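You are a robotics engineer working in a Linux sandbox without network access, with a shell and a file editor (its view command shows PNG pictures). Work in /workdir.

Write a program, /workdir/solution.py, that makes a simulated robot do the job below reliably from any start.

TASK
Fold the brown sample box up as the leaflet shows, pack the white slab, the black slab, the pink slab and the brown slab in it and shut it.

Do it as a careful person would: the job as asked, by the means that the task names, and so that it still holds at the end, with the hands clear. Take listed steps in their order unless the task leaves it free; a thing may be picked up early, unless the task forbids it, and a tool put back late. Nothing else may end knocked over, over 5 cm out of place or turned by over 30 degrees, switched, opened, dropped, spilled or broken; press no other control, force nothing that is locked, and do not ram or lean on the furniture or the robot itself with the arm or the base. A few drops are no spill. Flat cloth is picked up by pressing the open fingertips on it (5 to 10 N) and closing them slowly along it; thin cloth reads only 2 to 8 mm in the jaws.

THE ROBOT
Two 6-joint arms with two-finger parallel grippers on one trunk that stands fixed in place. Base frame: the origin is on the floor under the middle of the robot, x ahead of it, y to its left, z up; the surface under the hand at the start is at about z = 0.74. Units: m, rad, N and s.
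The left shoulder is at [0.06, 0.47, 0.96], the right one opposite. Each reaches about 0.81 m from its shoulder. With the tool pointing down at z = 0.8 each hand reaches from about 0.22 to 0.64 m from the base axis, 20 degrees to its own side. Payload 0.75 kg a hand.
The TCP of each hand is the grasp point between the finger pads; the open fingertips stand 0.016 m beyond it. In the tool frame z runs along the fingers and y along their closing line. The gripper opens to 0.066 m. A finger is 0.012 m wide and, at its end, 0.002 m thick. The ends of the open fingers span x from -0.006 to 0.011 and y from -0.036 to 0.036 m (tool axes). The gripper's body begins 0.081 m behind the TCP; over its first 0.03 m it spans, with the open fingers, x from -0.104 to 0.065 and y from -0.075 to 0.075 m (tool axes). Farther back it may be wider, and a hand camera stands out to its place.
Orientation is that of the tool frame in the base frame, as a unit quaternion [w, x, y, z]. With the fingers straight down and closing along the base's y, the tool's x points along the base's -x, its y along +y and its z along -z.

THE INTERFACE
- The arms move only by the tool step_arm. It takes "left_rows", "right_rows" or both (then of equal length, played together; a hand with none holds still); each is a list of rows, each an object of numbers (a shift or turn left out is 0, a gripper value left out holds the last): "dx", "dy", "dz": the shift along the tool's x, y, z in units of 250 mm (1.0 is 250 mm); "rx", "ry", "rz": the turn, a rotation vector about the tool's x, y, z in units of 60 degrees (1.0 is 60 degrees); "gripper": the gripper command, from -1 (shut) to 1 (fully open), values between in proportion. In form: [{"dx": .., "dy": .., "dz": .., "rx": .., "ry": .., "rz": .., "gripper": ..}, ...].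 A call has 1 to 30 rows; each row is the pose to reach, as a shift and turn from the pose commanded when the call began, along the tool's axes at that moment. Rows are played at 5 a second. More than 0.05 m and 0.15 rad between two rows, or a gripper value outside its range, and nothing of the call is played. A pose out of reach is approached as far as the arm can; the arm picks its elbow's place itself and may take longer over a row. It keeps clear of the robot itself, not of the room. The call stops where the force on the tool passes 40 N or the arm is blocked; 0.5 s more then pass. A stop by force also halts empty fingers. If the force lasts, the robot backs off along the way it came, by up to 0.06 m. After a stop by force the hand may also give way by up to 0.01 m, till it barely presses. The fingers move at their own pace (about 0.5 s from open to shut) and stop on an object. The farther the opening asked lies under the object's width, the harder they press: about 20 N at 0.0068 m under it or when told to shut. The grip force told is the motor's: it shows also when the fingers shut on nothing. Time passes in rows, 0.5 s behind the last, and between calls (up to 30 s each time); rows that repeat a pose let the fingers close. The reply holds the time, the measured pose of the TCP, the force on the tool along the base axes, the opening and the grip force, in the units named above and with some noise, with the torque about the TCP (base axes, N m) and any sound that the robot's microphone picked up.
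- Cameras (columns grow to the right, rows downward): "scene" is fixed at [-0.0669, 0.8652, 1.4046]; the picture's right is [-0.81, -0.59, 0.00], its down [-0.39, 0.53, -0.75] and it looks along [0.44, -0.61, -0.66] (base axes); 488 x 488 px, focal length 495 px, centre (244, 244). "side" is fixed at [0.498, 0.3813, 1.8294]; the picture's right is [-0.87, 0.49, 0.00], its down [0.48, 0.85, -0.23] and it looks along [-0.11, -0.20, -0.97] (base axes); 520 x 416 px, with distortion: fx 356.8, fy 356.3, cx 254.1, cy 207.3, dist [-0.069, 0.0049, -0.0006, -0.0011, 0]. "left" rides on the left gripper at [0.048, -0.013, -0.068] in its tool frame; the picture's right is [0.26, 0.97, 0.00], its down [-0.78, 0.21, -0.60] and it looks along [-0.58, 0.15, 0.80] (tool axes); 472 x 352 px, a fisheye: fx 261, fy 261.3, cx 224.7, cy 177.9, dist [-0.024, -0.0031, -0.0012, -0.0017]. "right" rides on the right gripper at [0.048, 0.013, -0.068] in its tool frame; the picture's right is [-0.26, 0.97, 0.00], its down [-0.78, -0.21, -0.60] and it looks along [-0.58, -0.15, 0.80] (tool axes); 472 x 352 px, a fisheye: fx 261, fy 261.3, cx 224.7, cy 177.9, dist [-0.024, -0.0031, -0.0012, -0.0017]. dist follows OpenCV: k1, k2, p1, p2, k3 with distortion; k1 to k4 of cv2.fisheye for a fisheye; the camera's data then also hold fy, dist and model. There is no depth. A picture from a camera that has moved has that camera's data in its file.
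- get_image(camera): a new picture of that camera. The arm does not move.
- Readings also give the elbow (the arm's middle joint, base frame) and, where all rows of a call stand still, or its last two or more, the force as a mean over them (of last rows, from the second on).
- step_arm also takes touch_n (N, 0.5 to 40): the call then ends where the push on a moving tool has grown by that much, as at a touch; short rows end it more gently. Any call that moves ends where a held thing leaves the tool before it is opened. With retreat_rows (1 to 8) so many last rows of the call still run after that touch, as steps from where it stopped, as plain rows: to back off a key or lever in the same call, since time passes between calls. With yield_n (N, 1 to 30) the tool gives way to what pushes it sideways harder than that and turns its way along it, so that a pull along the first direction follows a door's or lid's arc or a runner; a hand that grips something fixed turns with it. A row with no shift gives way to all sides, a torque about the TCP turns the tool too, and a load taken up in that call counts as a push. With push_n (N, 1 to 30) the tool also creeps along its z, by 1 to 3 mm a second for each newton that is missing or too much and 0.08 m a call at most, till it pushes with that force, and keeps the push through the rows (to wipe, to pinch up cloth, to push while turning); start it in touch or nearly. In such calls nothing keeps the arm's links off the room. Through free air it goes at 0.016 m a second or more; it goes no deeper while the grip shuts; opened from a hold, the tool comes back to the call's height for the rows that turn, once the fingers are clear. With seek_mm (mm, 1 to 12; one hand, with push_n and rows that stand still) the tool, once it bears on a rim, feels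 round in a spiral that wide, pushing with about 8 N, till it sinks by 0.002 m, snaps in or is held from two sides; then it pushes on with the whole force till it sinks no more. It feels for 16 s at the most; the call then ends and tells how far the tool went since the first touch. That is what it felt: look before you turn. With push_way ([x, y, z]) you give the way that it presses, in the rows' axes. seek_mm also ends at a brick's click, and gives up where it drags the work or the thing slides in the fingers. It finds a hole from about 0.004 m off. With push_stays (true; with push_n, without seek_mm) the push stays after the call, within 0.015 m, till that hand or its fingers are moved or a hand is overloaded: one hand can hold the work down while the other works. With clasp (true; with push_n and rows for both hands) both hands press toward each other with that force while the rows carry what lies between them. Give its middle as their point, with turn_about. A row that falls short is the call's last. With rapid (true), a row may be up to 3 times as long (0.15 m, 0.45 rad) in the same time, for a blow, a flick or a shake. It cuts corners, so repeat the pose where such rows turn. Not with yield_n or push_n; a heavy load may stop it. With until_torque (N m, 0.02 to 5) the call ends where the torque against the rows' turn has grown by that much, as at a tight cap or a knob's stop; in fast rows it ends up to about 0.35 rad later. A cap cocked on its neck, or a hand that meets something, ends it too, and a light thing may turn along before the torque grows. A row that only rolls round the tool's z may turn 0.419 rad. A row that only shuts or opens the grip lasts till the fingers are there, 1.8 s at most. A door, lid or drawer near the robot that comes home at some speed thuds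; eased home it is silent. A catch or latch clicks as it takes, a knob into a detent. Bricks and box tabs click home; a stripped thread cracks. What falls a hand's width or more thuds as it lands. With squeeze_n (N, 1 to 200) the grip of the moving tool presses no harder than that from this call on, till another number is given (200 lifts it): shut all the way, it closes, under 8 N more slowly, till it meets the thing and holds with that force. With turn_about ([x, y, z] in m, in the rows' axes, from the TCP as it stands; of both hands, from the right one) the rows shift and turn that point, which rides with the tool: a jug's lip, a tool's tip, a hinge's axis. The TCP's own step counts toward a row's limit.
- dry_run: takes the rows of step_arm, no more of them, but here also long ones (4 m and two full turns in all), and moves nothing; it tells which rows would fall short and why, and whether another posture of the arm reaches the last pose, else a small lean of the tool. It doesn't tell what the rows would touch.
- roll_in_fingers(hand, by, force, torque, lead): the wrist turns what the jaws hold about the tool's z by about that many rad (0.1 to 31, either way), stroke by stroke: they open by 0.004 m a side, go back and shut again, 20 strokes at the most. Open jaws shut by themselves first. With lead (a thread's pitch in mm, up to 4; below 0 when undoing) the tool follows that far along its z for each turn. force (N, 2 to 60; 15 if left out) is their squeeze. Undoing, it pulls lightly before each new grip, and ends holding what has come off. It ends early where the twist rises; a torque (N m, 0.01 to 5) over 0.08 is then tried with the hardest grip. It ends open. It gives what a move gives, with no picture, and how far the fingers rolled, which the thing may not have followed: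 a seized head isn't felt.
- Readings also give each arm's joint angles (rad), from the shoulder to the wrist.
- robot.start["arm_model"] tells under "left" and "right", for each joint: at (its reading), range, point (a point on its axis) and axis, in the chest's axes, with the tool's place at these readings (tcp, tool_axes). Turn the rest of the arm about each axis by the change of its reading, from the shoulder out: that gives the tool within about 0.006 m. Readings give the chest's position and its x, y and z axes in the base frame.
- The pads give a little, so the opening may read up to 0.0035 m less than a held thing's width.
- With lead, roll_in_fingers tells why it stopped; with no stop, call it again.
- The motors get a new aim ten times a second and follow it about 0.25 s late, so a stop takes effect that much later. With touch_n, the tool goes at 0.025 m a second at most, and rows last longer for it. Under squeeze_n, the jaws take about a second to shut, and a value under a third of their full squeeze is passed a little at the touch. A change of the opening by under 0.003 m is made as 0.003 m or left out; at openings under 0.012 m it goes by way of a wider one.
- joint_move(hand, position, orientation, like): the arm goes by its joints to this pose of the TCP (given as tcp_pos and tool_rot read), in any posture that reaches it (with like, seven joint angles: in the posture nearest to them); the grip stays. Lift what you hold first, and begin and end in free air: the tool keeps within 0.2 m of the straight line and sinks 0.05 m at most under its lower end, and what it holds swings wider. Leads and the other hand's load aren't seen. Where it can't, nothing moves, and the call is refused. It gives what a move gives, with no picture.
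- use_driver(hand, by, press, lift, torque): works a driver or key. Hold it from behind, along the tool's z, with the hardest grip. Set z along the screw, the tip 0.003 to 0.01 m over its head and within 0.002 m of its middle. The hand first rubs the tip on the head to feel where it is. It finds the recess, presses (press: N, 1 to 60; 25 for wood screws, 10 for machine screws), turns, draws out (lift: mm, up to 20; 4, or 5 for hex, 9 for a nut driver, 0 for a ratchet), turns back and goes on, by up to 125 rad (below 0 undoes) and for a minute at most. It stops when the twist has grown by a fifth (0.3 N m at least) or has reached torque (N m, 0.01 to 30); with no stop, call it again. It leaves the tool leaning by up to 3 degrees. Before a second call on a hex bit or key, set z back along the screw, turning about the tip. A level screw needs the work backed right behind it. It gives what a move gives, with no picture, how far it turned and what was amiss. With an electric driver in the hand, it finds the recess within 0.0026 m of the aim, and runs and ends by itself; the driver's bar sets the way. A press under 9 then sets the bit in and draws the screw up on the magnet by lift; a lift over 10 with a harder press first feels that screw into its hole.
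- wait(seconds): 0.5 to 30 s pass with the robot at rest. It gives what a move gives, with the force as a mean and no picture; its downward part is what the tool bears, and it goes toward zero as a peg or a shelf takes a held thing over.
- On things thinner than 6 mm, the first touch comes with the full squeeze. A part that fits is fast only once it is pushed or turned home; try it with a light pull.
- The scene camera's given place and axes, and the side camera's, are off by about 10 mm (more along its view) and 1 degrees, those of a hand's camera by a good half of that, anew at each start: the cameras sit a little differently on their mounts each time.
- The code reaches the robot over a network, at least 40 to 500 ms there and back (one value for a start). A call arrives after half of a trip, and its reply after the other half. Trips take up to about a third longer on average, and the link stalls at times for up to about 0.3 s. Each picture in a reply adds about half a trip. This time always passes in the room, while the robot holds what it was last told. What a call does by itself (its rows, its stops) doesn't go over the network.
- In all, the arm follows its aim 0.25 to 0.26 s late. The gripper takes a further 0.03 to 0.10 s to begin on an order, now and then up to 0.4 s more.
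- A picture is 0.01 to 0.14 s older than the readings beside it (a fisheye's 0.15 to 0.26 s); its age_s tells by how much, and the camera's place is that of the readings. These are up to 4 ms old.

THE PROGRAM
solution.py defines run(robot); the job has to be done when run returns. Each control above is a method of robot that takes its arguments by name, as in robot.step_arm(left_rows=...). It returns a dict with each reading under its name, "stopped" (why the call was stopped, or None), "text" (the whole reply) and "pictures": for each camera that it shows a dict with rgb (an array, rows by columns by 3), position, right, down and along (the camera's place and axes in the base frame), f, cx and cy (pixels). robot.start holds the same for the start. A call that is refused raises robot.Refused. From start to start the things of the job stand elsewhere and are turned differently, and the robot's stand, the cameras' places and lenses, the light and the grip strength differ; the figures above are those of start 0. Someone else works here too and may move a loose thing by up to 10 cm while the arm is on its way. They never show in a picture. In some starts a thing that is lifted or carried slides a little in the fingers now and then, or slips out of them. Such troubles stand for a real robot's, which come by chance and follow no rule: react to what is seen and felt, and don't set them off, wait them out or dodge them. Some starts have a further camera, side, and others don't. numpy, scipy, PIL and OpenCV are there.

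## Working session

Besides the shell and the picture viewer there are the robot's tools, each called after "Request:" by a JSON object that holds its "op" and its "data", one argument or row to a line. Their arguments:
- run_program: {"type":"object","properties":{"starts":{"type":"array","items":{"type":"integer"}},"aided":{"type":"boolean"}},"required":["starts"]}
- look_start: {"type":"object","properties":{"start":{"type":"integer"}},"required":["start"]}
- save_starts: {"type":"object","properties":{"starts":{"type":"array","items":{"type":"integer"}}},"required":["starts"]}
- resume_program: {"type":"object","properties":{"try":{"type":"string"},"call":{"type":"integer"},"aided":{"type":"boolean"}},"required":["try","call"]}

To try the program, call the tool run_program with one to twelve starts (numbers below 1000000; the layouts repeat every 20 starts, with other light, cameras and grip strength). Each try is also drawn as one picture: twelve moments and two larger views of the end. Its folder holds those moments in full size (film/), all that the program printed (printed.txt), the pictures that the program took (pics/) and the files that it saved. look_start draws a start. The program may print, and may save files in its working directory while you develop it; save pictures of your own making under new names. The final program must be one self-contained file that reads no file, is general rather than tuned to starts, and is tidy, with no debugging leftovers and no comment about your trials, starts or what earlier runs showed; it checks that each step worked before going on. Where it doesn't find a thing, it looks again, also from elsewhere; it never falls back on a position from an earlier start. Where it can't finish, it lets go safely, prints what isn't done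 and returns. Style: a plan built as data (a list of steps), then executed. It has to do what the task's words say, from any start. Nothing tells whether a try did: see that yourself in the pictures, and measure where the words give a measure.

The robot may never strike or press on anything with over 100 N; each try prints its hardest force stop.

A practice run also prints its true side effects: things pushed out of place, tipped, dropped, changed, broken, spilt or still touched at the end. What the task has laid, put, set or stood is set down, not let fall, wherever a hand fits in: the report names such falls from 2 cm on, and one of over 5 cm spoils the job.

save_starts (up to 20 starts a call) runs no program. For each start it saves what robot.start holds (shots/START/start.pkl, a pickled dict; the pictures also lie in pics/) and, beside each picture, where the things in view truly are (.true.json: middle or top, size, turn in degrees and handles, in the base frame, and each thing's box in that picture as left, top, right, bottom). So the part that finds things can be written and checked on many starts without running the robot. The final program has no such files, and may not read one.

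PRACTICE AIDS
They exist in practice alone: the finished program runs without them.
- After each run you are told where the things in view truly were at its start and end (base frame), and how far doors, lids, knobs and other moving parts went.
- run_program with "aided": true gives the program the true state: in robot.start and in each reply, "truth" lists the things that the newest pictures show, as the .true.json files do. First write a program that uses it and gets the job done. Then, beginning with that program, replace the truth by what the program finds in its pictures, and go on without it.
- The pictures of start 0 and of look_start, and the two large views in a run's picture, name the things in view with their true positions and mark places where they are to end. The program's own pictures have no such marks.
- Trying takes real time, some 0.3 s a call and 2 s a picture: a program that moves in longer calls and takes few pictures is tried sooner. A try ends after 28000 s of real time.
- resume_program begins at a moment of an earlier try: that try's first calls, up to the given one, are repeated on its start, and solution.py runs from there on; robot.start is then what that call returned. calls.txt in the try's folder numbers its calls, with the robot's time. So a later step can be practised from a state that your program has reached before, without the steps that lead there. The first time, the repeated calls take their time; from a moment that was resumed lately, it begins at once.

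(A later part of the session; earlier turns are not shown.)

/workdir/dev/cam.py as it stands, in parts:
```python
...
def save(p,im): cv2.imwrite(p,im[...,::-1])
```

View /workdir/runs/090_start66/film.png

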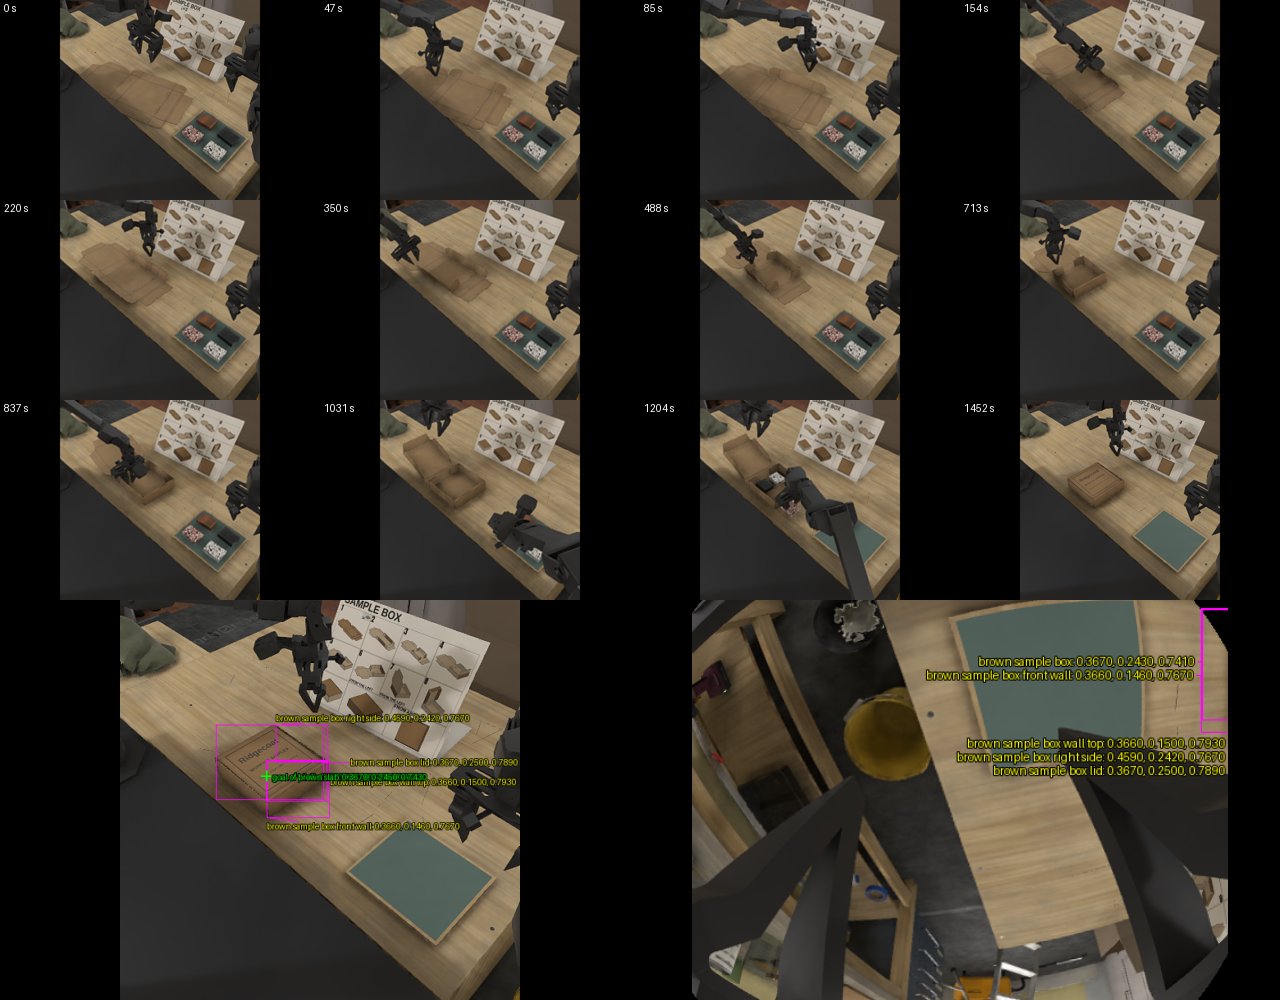

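```bash
cd /workdir; cmp solution.py solution_090.py && echo same; ls runs/090_start66 runs/090_start66/film
```

```text
same
runs/090_start66:
calls.txt
film
film.png
pics
printed.txt
solution.py

runs/090_start66/film:
00_0s.png
01_47s.png
02_85s.png
03_154s.png
04_220s.png
05_350s.png
06_488s.png
07_713s.png
08_837s.png
09_1031s.png
10_1204s.png
11_1452s.png
```

Request:
{"op": "run_program", "data": {
  "starts": [72,73,74,75,76,77,78,79],
  "aided": false
}}

```text
start 72: the program ran to its end; ended at 1484 s after 794 calls; force stops 0; side effects: none; picture: runs/091_start72/film.png
truly, at the start (base frame, m): brown sample box middle [0.359, 0.355, 0.741], turned -24.0 degrees; white slab middle [0.387, -0.022, 0.759], turned -113.0 degrees; brown sample box inside top [0.36, 0.357, 0.743], turned -24.0 degrees; black slab middle [0.349, -0.104, 0.759], turned -118.0 degrees; pink slab middle [0.482, -0.067, 0.759], turned -116.0 degrees; brown slab middle [0.444, -0.149, 0.759], turned -111.0 degrees; brown sample box front wall middle [0.308, 0.244, 0.741], turned to -0.0 degrees (shut 90.0, open 0.0); brown sample box right front ear middle [0.415, 0.196, 0.741], turned to -0.0 degrees (shut 90.0, open 0.0); brown sample box right side middle [0.465, 0.307, 0.741], turned to 0.0 degrees (shut 90.0, open 0.0); brown sample box wall top middle [0.296, 0.218, 0.741], turned to -0.0 degrees (shut 90.0, open 0.0); brown sample box inner wall middle [0.285, 0.192, 0.741], turned to 0.0 degrees (shut 90.0, open 0.0); sample job board middle [0.415, -0.085, 0.744], turned -115.0 degrees; brown sample box left front ear middle [0.202, 0.292, 0.741], turned to -0.0 degrees (shut 90.0, open 0.0); brown sample box left side middle [0.252, 0.404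, 0.741], turned to 0.0 degrees (shut 90.0, open 0.0); brown sample box back wall middle [0.409, 0.467, 0.741], turned to -0.0 degrees (shut 90.0, open 0.0); brown sample box right back ear middle [0.516, 0.418, 0.741], turned to 0.0 degrees (shut 90.0, open 0.0)
truly, at the end (base frame, m): brown sample box middle [0.377, 0.245, 0.741], turned 0.0 degrees; white slab middle [0.415, 0.29, 0.753], turned 179.0 degrees; brown sample box inside top [0.377, 0.247, 0.743], turned 0.0 degrees; black slab middle [0.343, 0.292, 0.753], turned 180.0 degrees; pink slab middle [0.414, 0.21, 0.753], turned 180.0 degrees; brown slab middle [0.342, 0.21, 0.753], turned 179.0 degrees; brown sample box wall top middle [0.377, 0.151, 0.793], turned to 89.0 degrees (shut 90.0, open 0.0); brown sample box right lid wing middle [0.464, 0.249, 0.769], turned to 92.1 degrees (shut 90.0, open 0.0); brown sample box right side middle [0.469, 0.245, 0.767], turned to 89.6 degrees (shut 90.0, open 0.0); brown sample box right front ear middle [0.44, 0.151, 0.767], turned to 89.6 degrees (shut 90.0, open 0.0); brown sample box lid middle [0.377, 0.252, 0.789], turned to 94.4 degrees (shut 90.0, open 0.0); brown sample box inner wall middle [0.377, 0.155, 0.768], turned to 90.2 degrees (shut 90.0, open 0.0); brown sample box lid flap middle [0.377, 0.16, 0.765], turned to 85.4 degrees (shut 90.0, open 0.0); brown sample box front wall middle [0.377, 0.148, 0.767], turned to 89.4 degrees (shut 90.0, open 0.0); brown sample box right back ear middle [0.441, 0.338, 0.767], turned to 89.6 degrees (shut 90.0, open 0.0); brown sample box left front ear middle [0.315, 0.152, 0.767], turned to 89.6 degrees (shut 90.0, open 0.0)
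truly, parts that move: brown sample box front wall turns from 90 (shut) to 0 (open) degrees: -0 at the start, -0 to 93.2 on the way, 89.4 at the end; brown sample box right front ear turns from 90 (shut) to 0 (open) degrees: -0 at the start, -2.4 to 159.1 on the way, 89.6 at the end; brown sample box right side turns from 90 (shut) to 0 (open) degrees: 0 at the start, 0 to 125 on the way, 89.6 at the end; brown sample box wall top turns from 90 (shut) to 0 (open) degrees: -0 at the start, -0 to 97.5 on the way, 89 at the end; brown sample box inner wall turns from 90 (shut) to 0 (open) degrees: 0 at the start, 0 to 107.7 on the way, 90.2 at the end; brown sample box left front ear turns from 90 (shut) to 0 (open) degrees: -0 at the start, -2 to 158 on the way, 89.6 at the end; brown sample box left side turns from 90 (shut) to 0 (open) degrees: 0 at the start, 0 to 91.5 on the way, 89.6 at the end; brown sample box back wall turns from 90 (shut) to 0 (open) degrees: -0 at the start, -2.6 to 87.7 on the way, 87.7 at the end
The box is folded, packed and shut.

start 73: the program ran to its end; ended at 1524 s after 787 calls; force stops 0; side effects: none; picture: runs/091_start73/film.png
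truly, at the start (base frame, m): brown sample box middle [0.404, 0.228, 0.741], turned -4.0 degrees; white slab middle [0.453, -0.253, 0.759], turned 37.0 degrees; brown sample box inside top [0.404, 0.229, 0.743], turned -4.0 degrees; black slab middle [0.527, -0.202, 0.759], turned 32.0 degrees; pink slab middle [0.393, -0.166, 0.759], turned 34.0 degrees; brown slab middle [0.468, -0.115, 0.759], turned 39.0 degrees; brown sample box wall top middle [0.393, 0.077, 0.741], turned to -0.0 degrees (shut 90.0, open 0.0); brown sample box front wall middle [0.395, 0.106, 0.741], turned to -0.0 degrees (shut 90.0, open 0.0); brown sample box inner wall middle [0.391, 0.048, 0.741], turned to 0.0 degrees (shut 90.0, open 0.0); brown sample box left front ear middle [0.278, 0.114, 0.741], turned to -0.0 degrees (shut 90.0, open 0.0); sample job board middle [0.461, -0.184, 0.744], turned 35.0 degrees; brown sample box left side middle [0.287, 0.236, 0.741], turned to 0.0 degrees (shut 90.0, open 0.0); brown sample box right front ear middle [0.512, 0.097, 0.741], turned to -0.0 degrees (shut 90.0, open 0.0); brown sample box right side middle [0.521, 0.219, 0.741], turned to 0.0 degrees (shut 90.0, open 0.0); brown sample box back wall middle [0.413, 0.349, 0.741], turned to -0.0 degrees (shut 90.0, open 0.0); brown sample box left back ear middle [0.296, 0.358, 0.741], turned to 0.0 degrees (shut 90.0, open 0.0)
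truly, at the end (base frame, m): brown sample box middle [0.381, 0.249, 0.741], turned 1.0 degrees; white slab middle [0.416, 0.296, 0.753], turned 1.0 degrees; brown sample box inside top [0.381, 0.251, 0.743], turned 1.0 degrees; black slab middle [0.343, 0.295, 0.753], turned 1.0 degrees; pink slab middle [0.417, 0.216, 0.753], turned 1.0 degrees; brown slab middle [0.346, 0.216, 0.753], turned 1.0 degrees; brown sample box wall top middle [0.382, 0.155, 0.793], turned to 89.8 degrees (shut 90.0, open 0.0); brown sample box right lid wing middle [0.467, 0.255, 0.769], turned to 91.4 degrees (shut 90.0, open 0.0); brown sample box right side middle [0.472, 0.251, 0.767], turned to 89.6 degrees (shut 90.0, open 0.0); brown sample box right front ear middle [0.445, 0.157, 0.767], turned to 89.6 degrees (shut 90.0, open 0.0); brown sample box lid middle [0.381, 0.256, 0.789], turned to 94.4 degrees (shut 90.0, open 0.0); brown sample box inner wall middle [0.382, 0.159, 0.767], turned to 89.4 degrees (shut 90.0, open 0.0); brown sample box lid flap middle [0.382, 0.164, 0.765], turned to 85.3 degrees (shut 90.0, open 0.0); brown sample box front wall middle [0.383, 0.152, 0.767], turned to 89.4 degrees (shut 90.0, open 0.0); box leaflet middle [0.67, 0.206, 0.873], turned -94.0 degrees; brown sample box right back ear middle [0.442, 0.344, 0.767], turned to 89.6 degrees (shut 90.0, open 0.0)
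truly, parts that move: brown sample box wall top turns from 90 (shut) to 0 (open) degrees: -0 at the start, -0 to 91.6 on the way, 89.8 at the end; brown sample box front wall turns from 90 (shut) to 0 (open) degrees: -0 at the start, -0 to 100.5 on the way, 89.4 at the end; brown sample box inner wall turns from 90 (shut) to 0 (open) degrees: 0 at the start, 0 to 108.3 on the way, 89.4 at the end; brown sample box left front ear turns from 90 (shut) to 0 (open) degrees: -0 at the start, -1.3 to 159.7 on the way, 89.6 at the end; brown sample box left side turns from 90 (shut) to 0 (open) degrees: 0 at the start, 0 to 91.6 on the way, 89.6 at the end; brown sample box right front ear turns from 90 (shut) to 0 (open) degrees: -0 at the start, -2.5 to 160.1 on the way, 89.6 at the end; brown sample box right side turns from 90 (shut) to 0 (open) degrees: 0 at the start, 0 to 117.7 on the way, 89.6 at the end; brown sample box back wall turns from 90 (shut) to 0 (open) degrees: -0 at the start, -2.6 to 87.6 on the way, 87.6 at the end
The box is folded, packed and shut.

start 74: the program ran to its end; ended at 1610 s after 930 calls; force stops 0; side effects: none; picture: runs/091_start74/film.png
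truly, at the start (base frame, m): brown sample box middle [0.361, 0.11, 0.741], turned -11.0 degrees; white slab middle [0.476, -0.19, 0.759], turned -114.0 degrees; brown sample box inside top [0.362, 0.111, 0.743], turned -11.0 degrees; black slab middle [0.436, -0.271, 0.759], turned -119.0 degrees; pink slab middle [0.57, -0.236, 0.759], turned -117.0 degrees; brown slab middle [0.531, -0.317, 0.759], turned -112.0 degrees; brown sample box front wall middle [0.339, -0.01, 0.741], turned to -0.0 degrees (shut 90.0, open 0.0); brown sample box wall top middle [0.333, -0.039, 0.741], turned to -0.0 degrees (shut 90.0, open 0.0); brown sample box inner wall middle [0.328, -0.067, 0.741], turned to 0.0 degrees (shut 90.0, open 0.0); brown sample box right front ear middle [0.453, -0.033, 0.741], turned to -0.0 degrees (shut 90.0, open 0.0); brown sample box left front ear middle [0.224, 0.011, 0.741], turned to -0.0 degrees (shut 90.0, open 0.0); brown sample box right side middle [0.477, 0.088, 0.741], turned to 0.0 degrees (shut 90.0, open 0.0); brown sample box left side middle [0.246, 0.132, 0.741], turned to 0.0 degrees (shut 90.0, open 0.0); sample job board middle [0.503, -0.254, 0.744], turned -116.0 degrees; brown sample box back wall middle [0.384, 0.23, 0.741], turned to -0.0 degrees (shut 90.0, open 0.0); brown sample box right back ear middle [0.499, 0.207, 0.741], turned to 0.0 degrees (shut 90.0, open 0.0)
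truly, at the end (base frame, m): brown sample box middle [0.372, 0.259, 0.741], turned 1.0 degrees; white slab middle [0.408, 0.307, 0.753], turned -179.0 degrees; brown sample box inside top [0.372, 0.261, 0.743], turned 1.0 degrees; black slab middle [0.335, 0.308, 0.753], turned -179.0 degrees; pink slab middle [0.406, 0.231, 0.753], turned -180.0 degrees; brown slab middle [0.336, 0.226, 0.753], turned -179.0 degrees; brown sample box wall top middle [0.373, 0.166, 0.793], turned to 89.2 degrees (shut 90.0, open 0.0); brown sample box right lid wing middle [0.458, 0.265, 0.769], turned to 91.7 degrees (shut 90.0, open 0.0); brown sample box right side middle [0.463, 0.261, 0.767], turned to 89.6 degrees (shut 90.0, open 0.0); brown sample box lid middle [0.371, 0.266, 0.789], turned to 94.4 degrees (shut 90.0, open 0.0); brown sample box inner wall middle [0.373, 0.17, 0.767], turned to 90.0 degrees (shut 90.0, open 0.0); brown sample box lid flap middle [0.373, 0.174, 0.765], turned to 85.3 degrees (shut 90.0, open 0.0); brown sample box front wall middle [0.373, 0.162, 0.767], turned to 89.4 degrees (shut 90.0, open 0.0); brown sample box right back ear middle [0.433, 0.354, 0.767], turned to 89.6 degrees (shut 90.0, open 0.0); brown sample box left front ear middle [0.311, 0.165, 0.767], turned to 89.6 degrees (shut 90.0, open 0.0); brown sample box back wall middle [0.37, 0.357, 0.767], turned to 87.6 degrees (shut 90.0, open 0.0)
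truly, parts that move: brown sample box front wall turns from 90 (shut) to 0 (open) degrees: -0 at the start, -0 to 97 on the way, 89.4 at the end; brown sample box wall top turns from 90 (shut) to 0 (open) degrees: -0 at the start, -0 to 96.5 on the way, 89.2 at the end; brown sample box inner wall turns from 90 (shut) to 0 (open) degrees: 0 at the start, 0 to 104 on the way, 90 at the end; brown sample box right front ear turns from 90 (shut) to 0 (open) degrees: -0 at the start, -2.1 to 160.7 on the way, 89.6 at the end; brown sample box left front ear turns from 90 (shut) to 0 (open) degrees: -0 at the start, -1.3 to 159.7 on the way, 89.6 at the end; brown sample box right side turns from 90 (shut) to 0 (open) degrees: 0 at the start, 0 to 124.8 on the way, 89.6 at the end; brown sample box left side turns from 90 (shut) to 0 (open) degrees: 0 at the start, 0 to 91.5 on the way, 89.6 at the end; brown sample box back wall turns from 90 (shut) to 0 (open) degrees: -0 at the start, -2.6 to 87.6 on the way, 87.6 at the end
Trouble at 'fold the far side up': the left hand's jaws stand at 7.6 mm
Trouble at 'fold the far wing in': stopped in row 3 (left hand): the held thing left the tool; the commanded pose is now the measured one
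The box is folded, packed and shut.

start 75: the program ran to its end; ended at 1606 s after 897 calls; force stops 0; side effects: none; picture: runs/091_start75/film.png
truly, at the start (base frame, m): brown sample box middle [0.339, 0.214, 0.741], turned 31.0 degrees; white slab middle [0.447, -0.189, 0.759], turned -6.0 degrees; brown sample box inside top [0.338, 0.215, 0.743], turned 31.0 degrees; black slab middle [0.537, -0.202, 0.759], turned -11.0 degrees; pink slab middle [0.463, -0.085, 0.759], turned -9.0 degrees; brown slab middle [0.552, -0.098, 0.759], turned -4.0 degrees; sample job board middle [0.5, -0.144, 0.744], turned -8.0 degrees; brown sample box left side middle [0.239, 0.153, 0.741], turned to 0.0 degrees (shut 90.0, open 0.0); brown sample box left front ear middle [0.303, 0.048, 0.741], turned to -0.0 degrees (shut 90.0, open 0.0); brown sample box front wall middle [0.403, 0.11, 0.741], turned to -0.0 degrees (shut 90.0, open 0.0); brown sample box inner wall middle [0.433, 0.061, 0.741], turned to 0.0 degrees (shut 90.0, open 0.0); brown sample box wall top middle [0.418, 0.085, 0.741], turned to -0.0 degrees (shut 90.0, open 0.0); brown sample box left back ear middle [0.176, 0.257, 0.741], turned to 0.0 degrees (shut 90.0, open 0.0); brown sample box back wall middle [0.276, 0.318, 0.741], turned to -0.0 degrees (shut 90.0, open 0.0); brown sample box right side middle [0.439, 0.275, 0.741], turned to -0.0 degrees (shut 90.0, open 0.0); brown sample box right front ear middle [0.503, 0.17, 0.741], turned to -0.0 degrees (shut 90.0, open 0.0)
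truly, at the end (base frame, m): brown sample box middle [0.367, 0.247, 0.741], turned -1.0 degrees; white slab middle [0.403, 0.29, 0.753], turned -1.0 degrees; brown sample box inside top [0.368, 0.249, 0.743], turned -1.0 degrees; black slab middle [0.333, 0.294, 0.753], turned -1.0 degrees; pink slab middle [0.403, 0.212, 0.753], turned -1.0 degrees; brown slab middle [0.331, 0.212, 0.753], turned -1.0 degrees; brown sample box wall top middle [0.367, 0.153, 0.793], turned to 90.1 degrees (shut 90.0, open 0.0); brown sample box right lid wing middle [0.454, 0.25, 0.769], turned to 91.7 degrees (shut 90.0, open 0.0); brown sample box right front ear middle [0.429, 0.153, 0.767], turned to 89.6 degrees (shut 90.0, open 0.0); brown sample box right side middle [0.459, 0.246, 0.767], turned to 89.6 degrees (shut 90.0, open 0.0); brown sample box lid middle [0.368, 0.254, 0.789], turned to 94.4 degrees (shut 90.0, open 0.0); brown sample box inner wall middle [0.367, 0.157, 0.767], turned to 89.1 degrees (shut 90.0, open 0.0); brown sample box lid flap middle [0.367, 0.162, 0.765], turned to 85.3 degrees (shut 90.0, open 0.0); brown sample box front wall middle [0.366, 0.15, 0.767], turned to 89.4 degrees (shut 90.0, open 0.0); brown sample box right back ear middle [0.432, 0.34, 0.767], turned to 89.5 degrees (shut 90.0, open 0.0); brown sample box left front ear middle [0.304, 0.154, 0.767], turned to 89.6 degrees (shut 90.0, open 0.0)
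truly, parts that move: brown sample box left side turns from 90 (shut) to 0 (open) degrees: 0 at the start, 0 to 91.6 on the way, 89.6 at the end; brown sample box left front ear turns from 90 (shut) to 0 (open) degrees: -0 at the start, -1.7 to 161.1 on the way, 89.6 at the end; brown sample box front wall turns from 90 (shut) to 0 (open) degrees: -0 at the start, -0 to 100 on the way, 89.4 at the end; brown sample box inner wall turns from 90 (shut) to 0 (open) degrees: 0 at the start, 0 to 107.8 on the way, 89.1 at the end; brown sample box wall top turns from 90 (shut) to 0 (open) degrees: -0 at the start, -0 to 97.6 on the way, 90.1 at the end; brown sample box left back ear turns from 90 (shut) to 0 (open) degrees: 0 at the start, -2.3 to 160.5 on the way, 89.5 at the end; brown sample box back wall turns from 90 (shut) to 0 (open) degrees: -0 at the start, -2.6 to 87.6 on the way, 87.6 at the end; brown sample box right side turns from 90 (shut) to 0 (open) degrees: -0 at the start, -0 to 124.3 on the way, 89.6 at the end
Trouble at 'pack the pink slab': stopped in row 6 (left hand): the held thing left the tool; the commanded pose is now the measured one
The box is folded, packed and shut.

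start 76: the program ran to its end; ended at 1607 s after 889 calls; force stops 0; side effects: none; picture: runs/091_start76/film.png
truly, at the start (base frame, m): brown sample box middle [0.405, 0.224, 0.741], turned 20.0 degrees; white slab middle [0.435, -0.237, 0.759], turned 48.0 degrees; brown sample box inside top [0.405, 0.225, 0.743], turned 20.0 degrees; black slab middle [0.497, -0.172, 0.759], turned 43.0 degrees; pink slab middle [0.359, -0.164, 0.759], turned 45.0 degrees; brown slab middle [0.421, -0.099, 0.759], turned 50.0 degrees; sample job board middle [0.428, -0.168, 0.744], turned 46.0 degrees; brown sample box left side middle [0.295, 0.184, 0.741], turned to 0.0 degrees (shut 90.0, open 0.0); brown sample box left front ear middle [0.336, 0.069, 0.741], turned to -0.0 degrees (shut 90.0, open 0.0); brown sample box front wall middle [0.446, 0.109, 0.741], turned to -0.0 degrees (shut 90.0, open 0.0); brown sample box wall top middle [0.456, 0.081, 0.741], turned to -0.0 degrees (shut 90.0, open 0.0); brown sample box inner wall middle [0.466, 0.055, 0.741], turned to 0.0 degrees (shut 90.0, open 0.0); brown sample box left back ear middle [0.254, 0.299, 0.741], turned to 0.0 degrees (shut 90.0, open 0.0); brown sample box back wall middle [0.364, 0.339, 0.741], turned to -0.0 degrees (shut 90.0, open 0.0); brown sample box right side middle [0.515, 0.263, 0.741], turned to 0.0 degrees (shut 90.0, open 0.0); brown sample box right front ear middle [0.557, 0.148, 0.741], turned to -0.0 degrees (shut 90.0, open 0.0)
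truly, at the end (base frame, m): brown sample box middle [0.389, 0.247, 0.741], turned 2.0 degrees; white slab middle [0.424, 0.292, 0.753], turned 1.0 degrees; brown sample box inside top [0.388, 0.249, 0.743], turned 2.0 degrees; black slab middle [0.351, 0.292, 0.753], turned 1.0 degrees; pink slab middle [0.425, 0.21, 0.753], turned 1.0 degrees; brown slab middle [0.352, 0.212, 0.753], turned 1.0 degrees; brown sample box wall top middle [0.391, 0.154, 0.793], turned to 90.4 degrees (shut 90.0, open 0.0); brown sample box right front ear middle [0.453, 0.155, 0.767], turned to 89.6 degrees (shut 90.0, open 0.0); brown sample box lid middle [0.388, 0.254, 0.789], turned to 94.4 degrees (shut 90.0, open 0.0); brown sample box inner wall middle [0.391, 0.157, 0.767], turned to 88.8 degrees (shut 90.0, open 0.0); brown sample box front wall middle [0.391, 0.15, 0.767], turned to 89.4 degrees (shut 90.0, open 0.0); brown sample box lid flap middle [0.391, 0.162, 0.765], turned to 85.4 degrees (shut 90.0, open 0.0); brown sample box right lid wing middle [0.475, 0.254, 0.769], turned to 91.9 degrees (shut 90.0, open 0.0); brown sample box right side middle [0.48, 0.25, 0.767], turned to 89.6 degrees (shut 90.0, open 0.0); brown sample box left front ear middle [0.329, 0.152, 0.767], turned to 89.6 degrees (shut 90.0, open 0.0); brown sample box left lid wing middle [0.301, 0.249, 0.769], turned to 88.8 degrees (shut 90.0, open 0.0)
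truly, parts that move: brown sample box left side turns from 90 (shut) to 0 (open) degrees: 0 at the start, 0 to 91.3 on the way, 89.6 at the end; brown sample box left front ear turns from 90 (shut) to 0 (open) degrees: -0 at the start, -1.3 to 158.9 on the way, 89.6 at the end; brown sample box front wall turns from 90 (shut) to 0 (open) degrees: -0 at the start, -0 to 93.2 on the way, 89.4 at the end; brown sample box wall top turns from 90 (shut) to 0 (open) degrees: -0 at the start, -0 to 97.3 on the way, 90.4 at the end; brown sample box inner wall turns from 90 (shut) to 0 (open) degrees: 0 at the start, 0 to 108.9 on the way, 88.8 at the end; brown sample box left back ear turns from 90 (shut) to 0 (open) degrees: 0 at the start, -1.3 to 160.8 on the way, 89.6 at the end; brown sample box back wall turns from 90 (shut) to 0 (open) degrees: -0 at the start, -2.7 to 87.7 on the way, 87.7 at the end; brown sample box right side turns from 90 (shut) to 0 (open) degrees: 0 at the start, 0 to 124.7 on the way, 89.6 at the end
Trouble at 'pack the pink slab': the left hand's jaws stand at 0.0 mm
The box is folded, packed and shut.

start 77: the program ran to its end; ended at 1687 s after 889 calls; force stops 0; side effects: none; picture: runs/091_start77/film.png
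truly, at the start (base frame, m): brown sample box middle [0.385, 0.203, 0.741], turned 14.0 degrees; white slab middle [0.554, -0.205, 0.759], turned 72.0 degrees; brown sample box inside top [0.385, 0.205, 0.743], turned 14.0 degrees; black slab middle [0.584, -0.121, 0.759], turned 67.0 degrees; pink slab middle [0.455, -0.17, 0.759], turned 69.0 degrees; brown slab middle [0.485, -0.085, 0.759], turned 74.0 degrees; brown sample box left side middle [0.271, 0.174, 0.741], turned to 0.0 degrees (shut 90.0, open 0.0); brown sample box left front ear middle [0.302, 0.056, 0.741], turned to -0.0 degrees (shut 90.0, open 0.0); brown sample box front wall middle [0.415, 0.085, 0.741], turned to -0.0 degrees (shut 90.0, open 0.0); brown sample box wall top middle [0.422, 0.057, 0.741], turned to -0.0 degrees (shut 90.0, open 0.0); brown sample box inner wall middle [0.429, 0.029, 0.741], turned to 0.0 degrees (shut 90.0, open 0.0); brown sample box left back ear middle [0.241, 0.292, 0.741], turned to 0.0 degrees (shut 90.0, open 0.0); brown sample box back wall middle [0.355, 0.322, 0.741], turned to -0.0 degrees (shut 90.0, open 0.0); brown sample box right side middle [0.498, 0.232, 0.741], turned to 0.0 degrees (shut 90.0, open 0.0); brown sample box right front ear middle [0.529, 0.114, 0.741], turned to -0.0 degrees (shut 90.0, open 0.0); sample job board middle [0.52, -0.145, 0.744], turned 70.0 degrees
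truly, at the end (base frame, m): brown sample box middle [0.382, 0.255, 0.741], turned 1.0 degrees; white slab middle [0.419, 0.299, 0.753], turned 1.0 degrees; black slab middle [0.345, 0.3, 0.753], turned 180.0 degrees; pink slab middle [0.419, 0.22, 0.753], turned 1.0 degrees; brown slab middle [0.348, 0.217, 0.753], turned -180.0 degrees; brown sample box wall top middle [0.383, 0.162, 0.793], turned to 89.6 degrees (shut 90.0, open 0.0); brown sample box right lid wing middle [0.468, 0.26, 0.769], turned to 92.2 degrees (shut 90.0, open 0.0); brown sample box right side middle [0.473, 0.256, 0.767], turned to 89.6 degrees (shut 90.0, open 0.0); brown sample box lid middle [0.381, 0.262, 0.789], turned to 94.4 degrees (shut 90.0, open 0.0); brown sample box inner wall middle [0.383, 0.165, 0.767], turned to 89.6 degrees (shut 90.0, open 0.0); brown sample box front wall middle [0.383, 0.158, 0.767], turned to 89.4 degrees (shut 90.0, open 0.0); brown sample box lid flap middle [0.383, 0.17, 0.765], turned to 85.4 degrees (shut 90.0, open 0.0); brown sample box right back ear middle [0.444, 0.349, 0.767], turned to 89.6 degrees (shut 90.0, open 0.0); brown sample box left front ear middle [0.32, 0.161, 0.767], turned to 89.6 degrees (shut 90.0, open 0.0); brown sample box back wall middle [0.38, 0.353, 0.767], turned to 87.7 degrees (shut 90.0, open 0.0); brown sample box left lid wing middle [0.295, 0.258, 0.769], turned to 91.4 degrees (shut 90.0, open 0.0)
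truly, parts that move: brown sample box left side turns from 90 (shut) to 0 (open) degrees: 0 at the start, 0 to 91.6 on the way, 89.6 at the end; brown sample box left front ear turns from 90 (shut) to 0 (open) degrees: -0 at the start, -1.3 to 158.6 on the way, 89.6 at the end; brown sample box front wall turns from 90 (shut) to 0 (open) degrees: -0 at the start, -0 to 94.1 on the way, 89.4 at the end; brown sample box wall top turns from 90 (shut) to 0 (open) degrees: -0 at the start, -0 to 97.2 on the way, 89.6 at the end; brown sample box inner wall turns from 90 (shut) to 0 (open) degrees: 0 at the start, 0 to 105.3 on the way, 89.6 at the end; brown sample box left back ear turns from 90 (shut) to 0 (open) degrees: 0 at the start, -1.5 to 160.9 on the way, 89.6 at the end; brown sample box back wall turns from 90 (shut) to 0 (open) degrees: -0 at the start, -2.6 to 87.7 on the way, 87.7 at the end; brown sample box right side turns from 90 (shut) to 0 (open) degrees: 0 at the start, 0 to 124.9 on the way, 89.6 at the end
Trouble at 'pack the black slab': out of reach, approached as far as the arm can: row 6 (row 6: joint 6 at its end (1 is at the shoulder); short by 0.008 m and 0.14 rad)
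The box is folded, packed and shut.

start 78: the program ran to its end; ended at 1562 s after 873 calls; force stops 0; side effects: none; picture: runs/091_start78/film.png
truly, at the start (base frame, m): brown sample box middle [0.454, 0.138, 0.741], turned 37.0 degrees; white slab middle [0.503, -0.168, 0.759], turned -53.0 degrees; brown sample box inside top [0.453, 0.14, 0.743], turned 37.0 degrees; black slab middle [0.555, -0.241, 0.759], turned -58.0 degrees; pink slab middle [0.589, -0.107, 0.759], turned -56.0 degrees; brown slab middle [0.641, -0.181, 0.759], turned -51.0 degrees; sage tin lid middle [0.48, -0.93, 0.933], turned 180.0 degrees; sage paint tin middle [0.48, -0.93, 0.865], turned 180.0 degrees; brown sample box left back ear middle [0.287, 0.165, 0.741], turned to 0.0 degrees (shut 90.0, open 0.0); brown sample box left side middle [0.36, 0.067, 0.741], turned to 0.0 degrees (shut 90.0, open 0.0); brown sample box back wall middle [0.38, 0.236, 0.741], turned to -0.0 degrees (shut 90.0, open 0.0); brown sample box left lid wing middle [0.222, 0.267, 0.741], turned to 0.0 degrees (shut 90.0, open 0.0); brown sample box left front ear middle [0.434, -0.03, 0.741], turned to -0.0 degrees (shut 90.0, open 0.0); brown sample box lid middle [0.309, 0.329, 0.741], turned to -0.0 degrees (shut 90.0, open 0.0); brown sample box front wall middle [0.528, 0.041, 0.741], turned to -0.0 degrees (shut 90.0, open 0.0); brown sample box wall top middle [0.545, 0.018, 0.741], turned to -0.0 degrees (shut 90.0, open 0.0)
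truly, at the end (base frame, m): brown sample box middle [0.372, 0.247, 0.741], turned 0.0 degrees; white slab middle [0.409, 0.293, 0.753], turned 0.0 degrees; brown sample box inside top [0.372, 0.249, 0.743], turned 0.0 degrees; black slab middle [0.336, 0.295, 0.753], turned -1.0 degrees; pink slab middle [0.409, 0.213, 0.753], turned 0.0 degrees; brown slab middle [0.338, 0.212, 0.753], turned 0.0 degrees; brown sample box wall top middle [0.372, 0.153, 0.793], turned to 89.2 degrees (shut 90.0, open 0.0); brown sample box right front ear middle [0.435, 0.154, 0.767], turned to 89.6 degrees (shut 90.0, open 0.0); brown sample box right lid wing middle [0.459, 0.251, 0.769], turned to 91.7 degrees (shut 90.0, open 0.0); brown sample box right side middle [0.464, 0.247, 0.767], turned to 89.6 degrees (shut 90.0, open 0.0); brown sample box lid middle [0.372, 0.254, 0.789], turned to 94.4 degrees (shut 90.0, open 0.0); brown sample box inner wall middle [0.372, 0.157, 0.767], turned to 90.0 degrees (shut 90.0, open 0.0); brown sample box front wall middle [0.372, 0.15, 0.767], turned to 89.4 degrees (shut 90.0, open 0.0); brown sample box lid flap middle [0.372, 0.162, 0.765], turned to 85.4 degrees (shut 90.0, open 0.0); brown sample box right back ear middle [0.435, 0.34, 0.767], turned to 89.6 degrees (shut 90.0, open 0.0); brown sample box left front ear middle [0.31, 0.153, 0.767], turned to 89.6 degrees (shut 90.0, open 0.0)
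truly, parts that move: brown sample box left back ear turns from 90 (shut) to 0 (open) degrees: 0 at the start, -1.3 to 161.8 on the way, 89.6 at the end; brown sample box left side turns from 90 (shut) to 0 (open) degrees: 0 at the start, 0 to 91.6 on the way, 89.6 at the end; brown sample box back wall turns from 90 (shut) to 0 (open) degrees: -0 at the start, -2.7 to 87.6 on the way, 87.6 at the end; brown sample box left lid wing turns from 90 (shut) to 0 (open) degrees: 0 at the start, -1.2 to 172 on the way, 88.6 at the end; brown sample box left front ear turns from 90 (shut) to 0 (open) degrees: -0 at the start, -1.4 to 160.5 on the way, 89.6 at the end; brown sample box lid turns from 90 (shut) to 0 (open) degrees: -0 at the start, -5.5 to 94.4 on the way, 94.4 at the end; brown sample box front wall turns from 90 (shut) to 0 (open) degrees: -0 at the start, -0 to 99.3 on the way, 89.4 at the end; brown sample box wall top turns from 90 (shut) to 0 (open) degrees: -0 at the start, -0 to 91.6 on the way, 89.2 at the end
The box is folded, packed and shut.

start 79: the program ran to its end; ended at 1594 s after 770 calls; force stops 0; side effects: none; picture: runs/091_start79/film.png
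truly, at the start (base frame, m): brown sample box middle [0.346, 0.166, 0.741], turned -5.0 degrees; white slab middle [0.495, -0.228, 0.759], turned 134.0 degrees; brown sample box inside top [0.346, 0.167, 0.743], turned -5.0 degrees; black slab middle [0.436, -0.16, 0.759], turned 129.0 degrees; pink slab middle [0.417, -0.297, 0.759], turned 131.0 degrees; brown slab middle [0.357, -0.23, 0.759], turned 136.0 degrees; brown sample box front wall middle [0.335, 0.044, 0.741], turned to -0.0 degrees (shut 90.0, open 0.0); brown sample box wall top middle [0.333, 0.015, 0.741], turned to -0.0 degrees (shut 90.0, open 0.0); brown sample box inner wall middle [0.33, -0.013, 0.741], turned to 0.0 degrees (shut 90.0, open 0.0); brown sample box right front ear middle [0.452, 0.034, 0.741], turned to -0.0 degrees (shut 90.0, open 0.0); brown sample box left front ear middle [0.219, 0.053, 0.741], turned to -0.0 degrees (shut 90.0, open 0.0); brown sample box right side middle [0.462, 0.156, 0.741], turned to 0.0 degrees (shut 90.0, open 0.0); brown sample box left side middle [0.229, 0.175, 0.741], turned to 0.0 degrees (shut 90.0, open 0.0); sample job board middle [0.427, -0.228, 0.744], turned 132.0 degrees; brown sample box back wall middle [0.356, 0.287, 0.741], turned to -0.0 degrees (shut 90.0, open 0.0); brown sample box right back ear middle [0.472, 0.277, 0.741], turned to 0.0 degrees (shut 90.0, open 0.0)
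truly, at the end (base frame, m): brown sample box middle [0.376, 0.245, 0.741], turned 0.0 degrees; white slab middle [0.411, 0.29, 0.753], turned -179.0 degrees; black slab middle [0.34, 0.29, 0.753], turned 180.0 degrees; pink slab middle [0.412, 0.21, 0.753], turned -180.0 degrees; brown slab middle [0.339, 0.206, 0.753], turned -180.0 degrees; brown sample box right lid wing middle [0.463, 0.249, 0.769], turned to 91.1 degrees (shut 90.0, open 0.0); brown sample box right side middle [0.468, 0.245, 0.767], turned to 89.6 degrees (shut 90.0, open 0.0); brown sample box right front ear middle [0.439, 0.151, 0.767], turned to 89.6 degrees (shut 90.0, open 0.0); brown sample box lid middle [0.376, 0.252, 0.789], turned to 94.4 degrees (shut 90.0, open 0.0); brown sample box wall top middle [0.376, 0.151, 0.793], turned to 90.0 degrees (shut 90.0, open 0.0); box leaflet middle [0.671, 0.149, 0.873], turned -92.0 degrees; brown sample box right back ear middle [0.439, 0.338, 0.767], turned to 89.5 degrees (shut 90.0, open 0.0); brown sample box inner wall middle [0.376, 0.155, 0.767], turned to 89.2 degrees (shut 90.0, open 0.0); brown sample box lid flap middle [0.376, 0.159, 0.765], turned to 85.3 degrees (shut 90.0, open 0.0); brown sample box front wall middle [0.376, 0.148, 0.767], turned to 89.4 degrees (shut 90.0, open 0.0); brown sample box back wall middle [0.376, 0.342, 0.767], turned to 87.6 degrees (shut 90.0, open 0.0)
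truly, parts that move: brown sample box front wall turns from 90 (shut) to 0 (open) degrees: -0 at the start, -0 to 100.1 on the way, 89.4 at the end; brown sample box wall top turns from 90 (shut) to 0 (open) degrees: -0 at the start, -0 to 97.1 on the way, 90 at the end; brown sample box inner wall turns from 90 (shut) to 0 (open) degrees: 0 at the start, 0 to 107.8 on the way, 89.2 at the end; brown sample box right front ear turns from 90 (shut) to 0 (open) degrees: -0 at the start, -2.2 to 159.3 on the way, 89.6 at the end; brown sample box left front ear turns from 90 (shut) to 0 (open) degrees: -0 at the start, -2.1 to 159.2 on the way, 89.6 at the end; brown sample box right side turns from 90 (shut) to 0 (open) degrees: 0 at the start, 0 to 124.2 on the way, 89.6 at the end; brown sample box left side turns from 90 (shut) to 0 (open) degrees: 0 at the start, 0 to 91.6 on the way, 89.6 at the end; brown sample box back wall turns from 90 (shut) to 0 (open) degrees: -0 at the start, -2.7 to 87.6 on the way, 87.6 at the end
The box is folded, packed and shut.
```

```bash
cd /workdir; for d in runs/090_start* runs/091_start*; do cmp -s solution.py $d/solution.py || echo "DIFFERS $d"; done; ls -d runs/090_start* runs/091_start* | wc -l; ls -d runs/0* | tail -1
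grep -n "open(\|pickle\|truth\|\.save\|imwrite" solution.py; grep -n "print(" solution.py; awk 'length>120' solution.py | wc -l
grep -H Trouble runs/09[01]_start*/printed.txt | cut -c1-150
python3 - <<'E'
import glob
from PIL import Image, ImageDraw
ds=sorted(glob.glob('runs/09[01]_start*'))
sheet=Image.new('RGB',(5*300,4*300))
for i,d in enumerate(ds):
    im=Image.open(sorted(glob.glob(d+'/film/*.png'))[-1]).convert('RGB').resize((300,300))
    ImageDraw.Draw(im).text((4,4),d[-7:],fill='yellow')
    sheet.paste(im,(i%5*300,i//5*300))
sheet.save('ends_60_79.png')
E
```

```text
20
runs/091_start79
1834:            print("Trouble at '%s': %s" % (step.title, trouble))
1842:        print("The box is folded, packed and shut.")
1844:        print("Stopped: %s. Not done: %s." % (trouble, "; ".join(step.title for step in steps)))
0
runs/090_start65/printed.txt:Trouble at 'pack the black slab': the left hand's jaws stand at 0.0 mm
runs/090_start66/printed.txt:Trouble at 'pack the brown slab': stopped in row 6 (left hand): the held thing left the tool; the commanded pose is now t
runs/090_start68/printed.txt:Trouble at 'fold the far side up': the left hand's jaws stand at 6.5 mm
runs/090_start70/printed.txt:Trouble at 'bend the near side up': the left hand's jaws stand at 0.0 mm
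runs/090_start70/printed.txt:Trouble at 'pack the pink slab': the left hand's jaws stand at 0.0 mm
runs/091_start74/printed.txt:Trouble at 'fold the far side up': the left hand's jaws stand at 7.6 mm
runs/091_start74/printed.txt:Trouble at 'fold the far wing in': stopped in row 3 (left hand): the held thing left the tool; the commanded pose is now 
runs/091_start75/printed.txt:Trouble at 'pack the pink slab': stopped in row 6 (left hand): the held thing left the tool; the commanded pose is now th
runs/091_start76/printed.txt:Trouble at 'pack the pink slab': the left hand's jaws stand at 0.0 mm
runs/091_start77/printed.txt:Trouble at 'pack the black slab': out of reach, approached as far as the arm can: row 6 (row 6: joint 6 at its end (1 is 
```

View /workdir/ends_60_79.png

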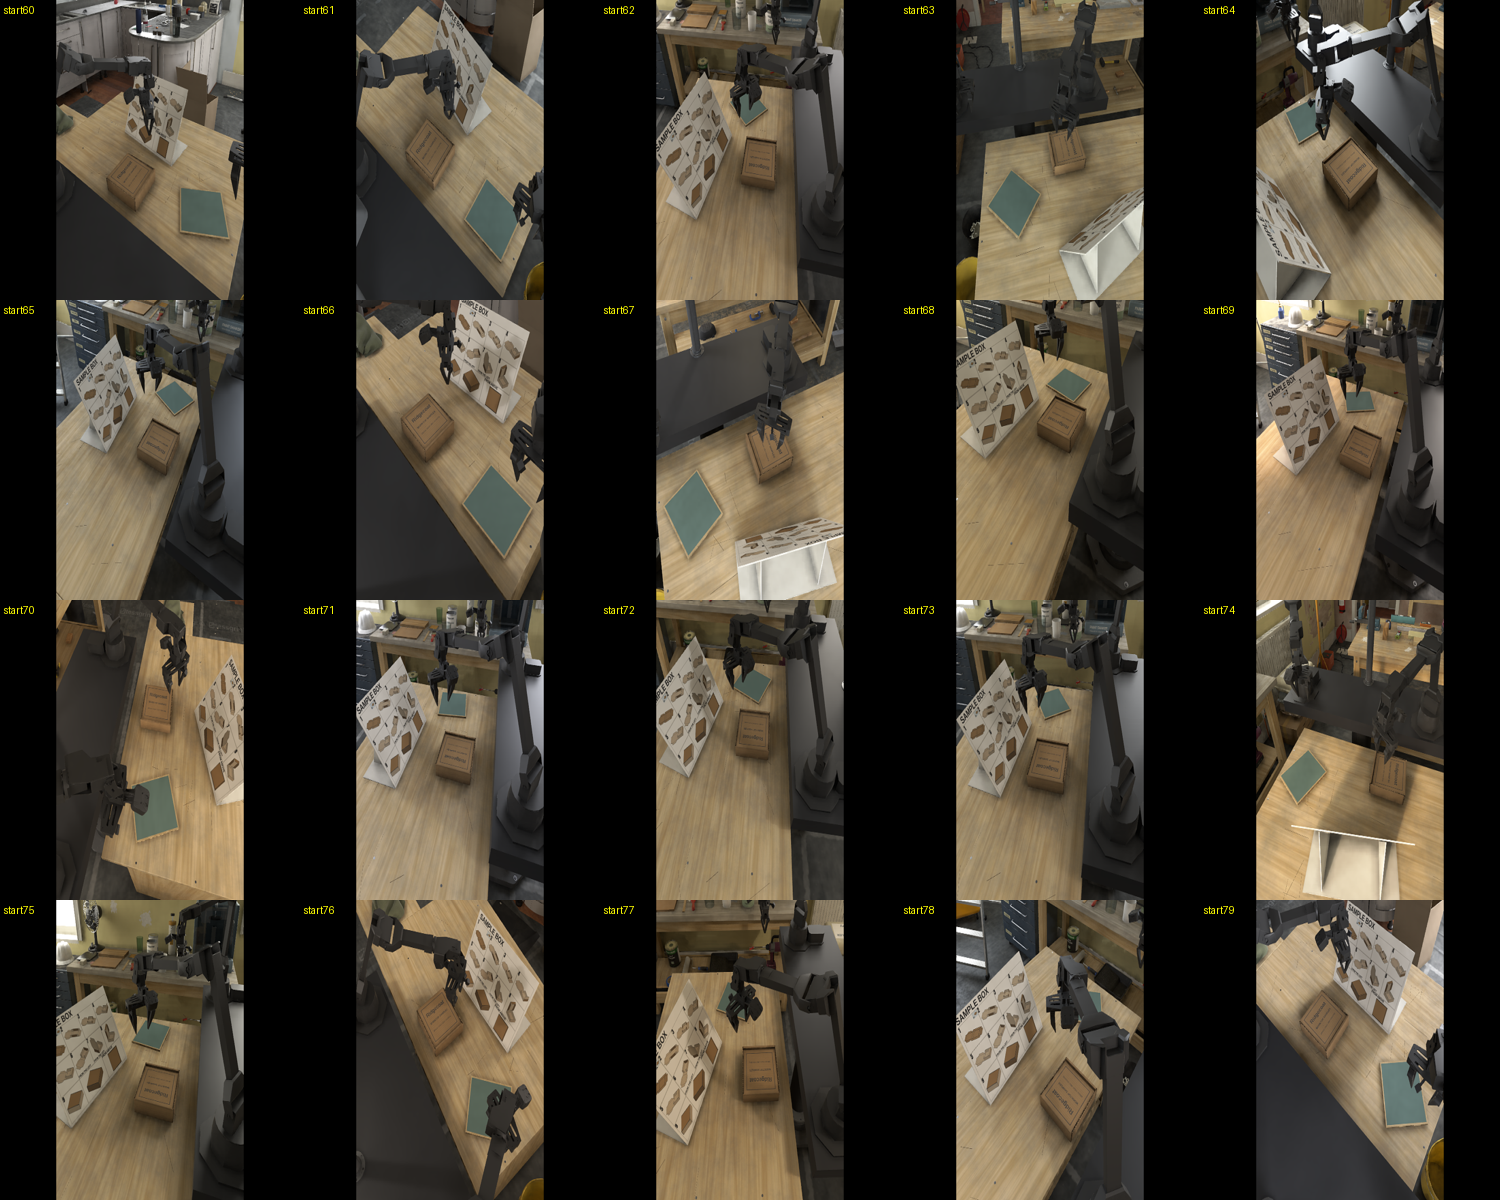

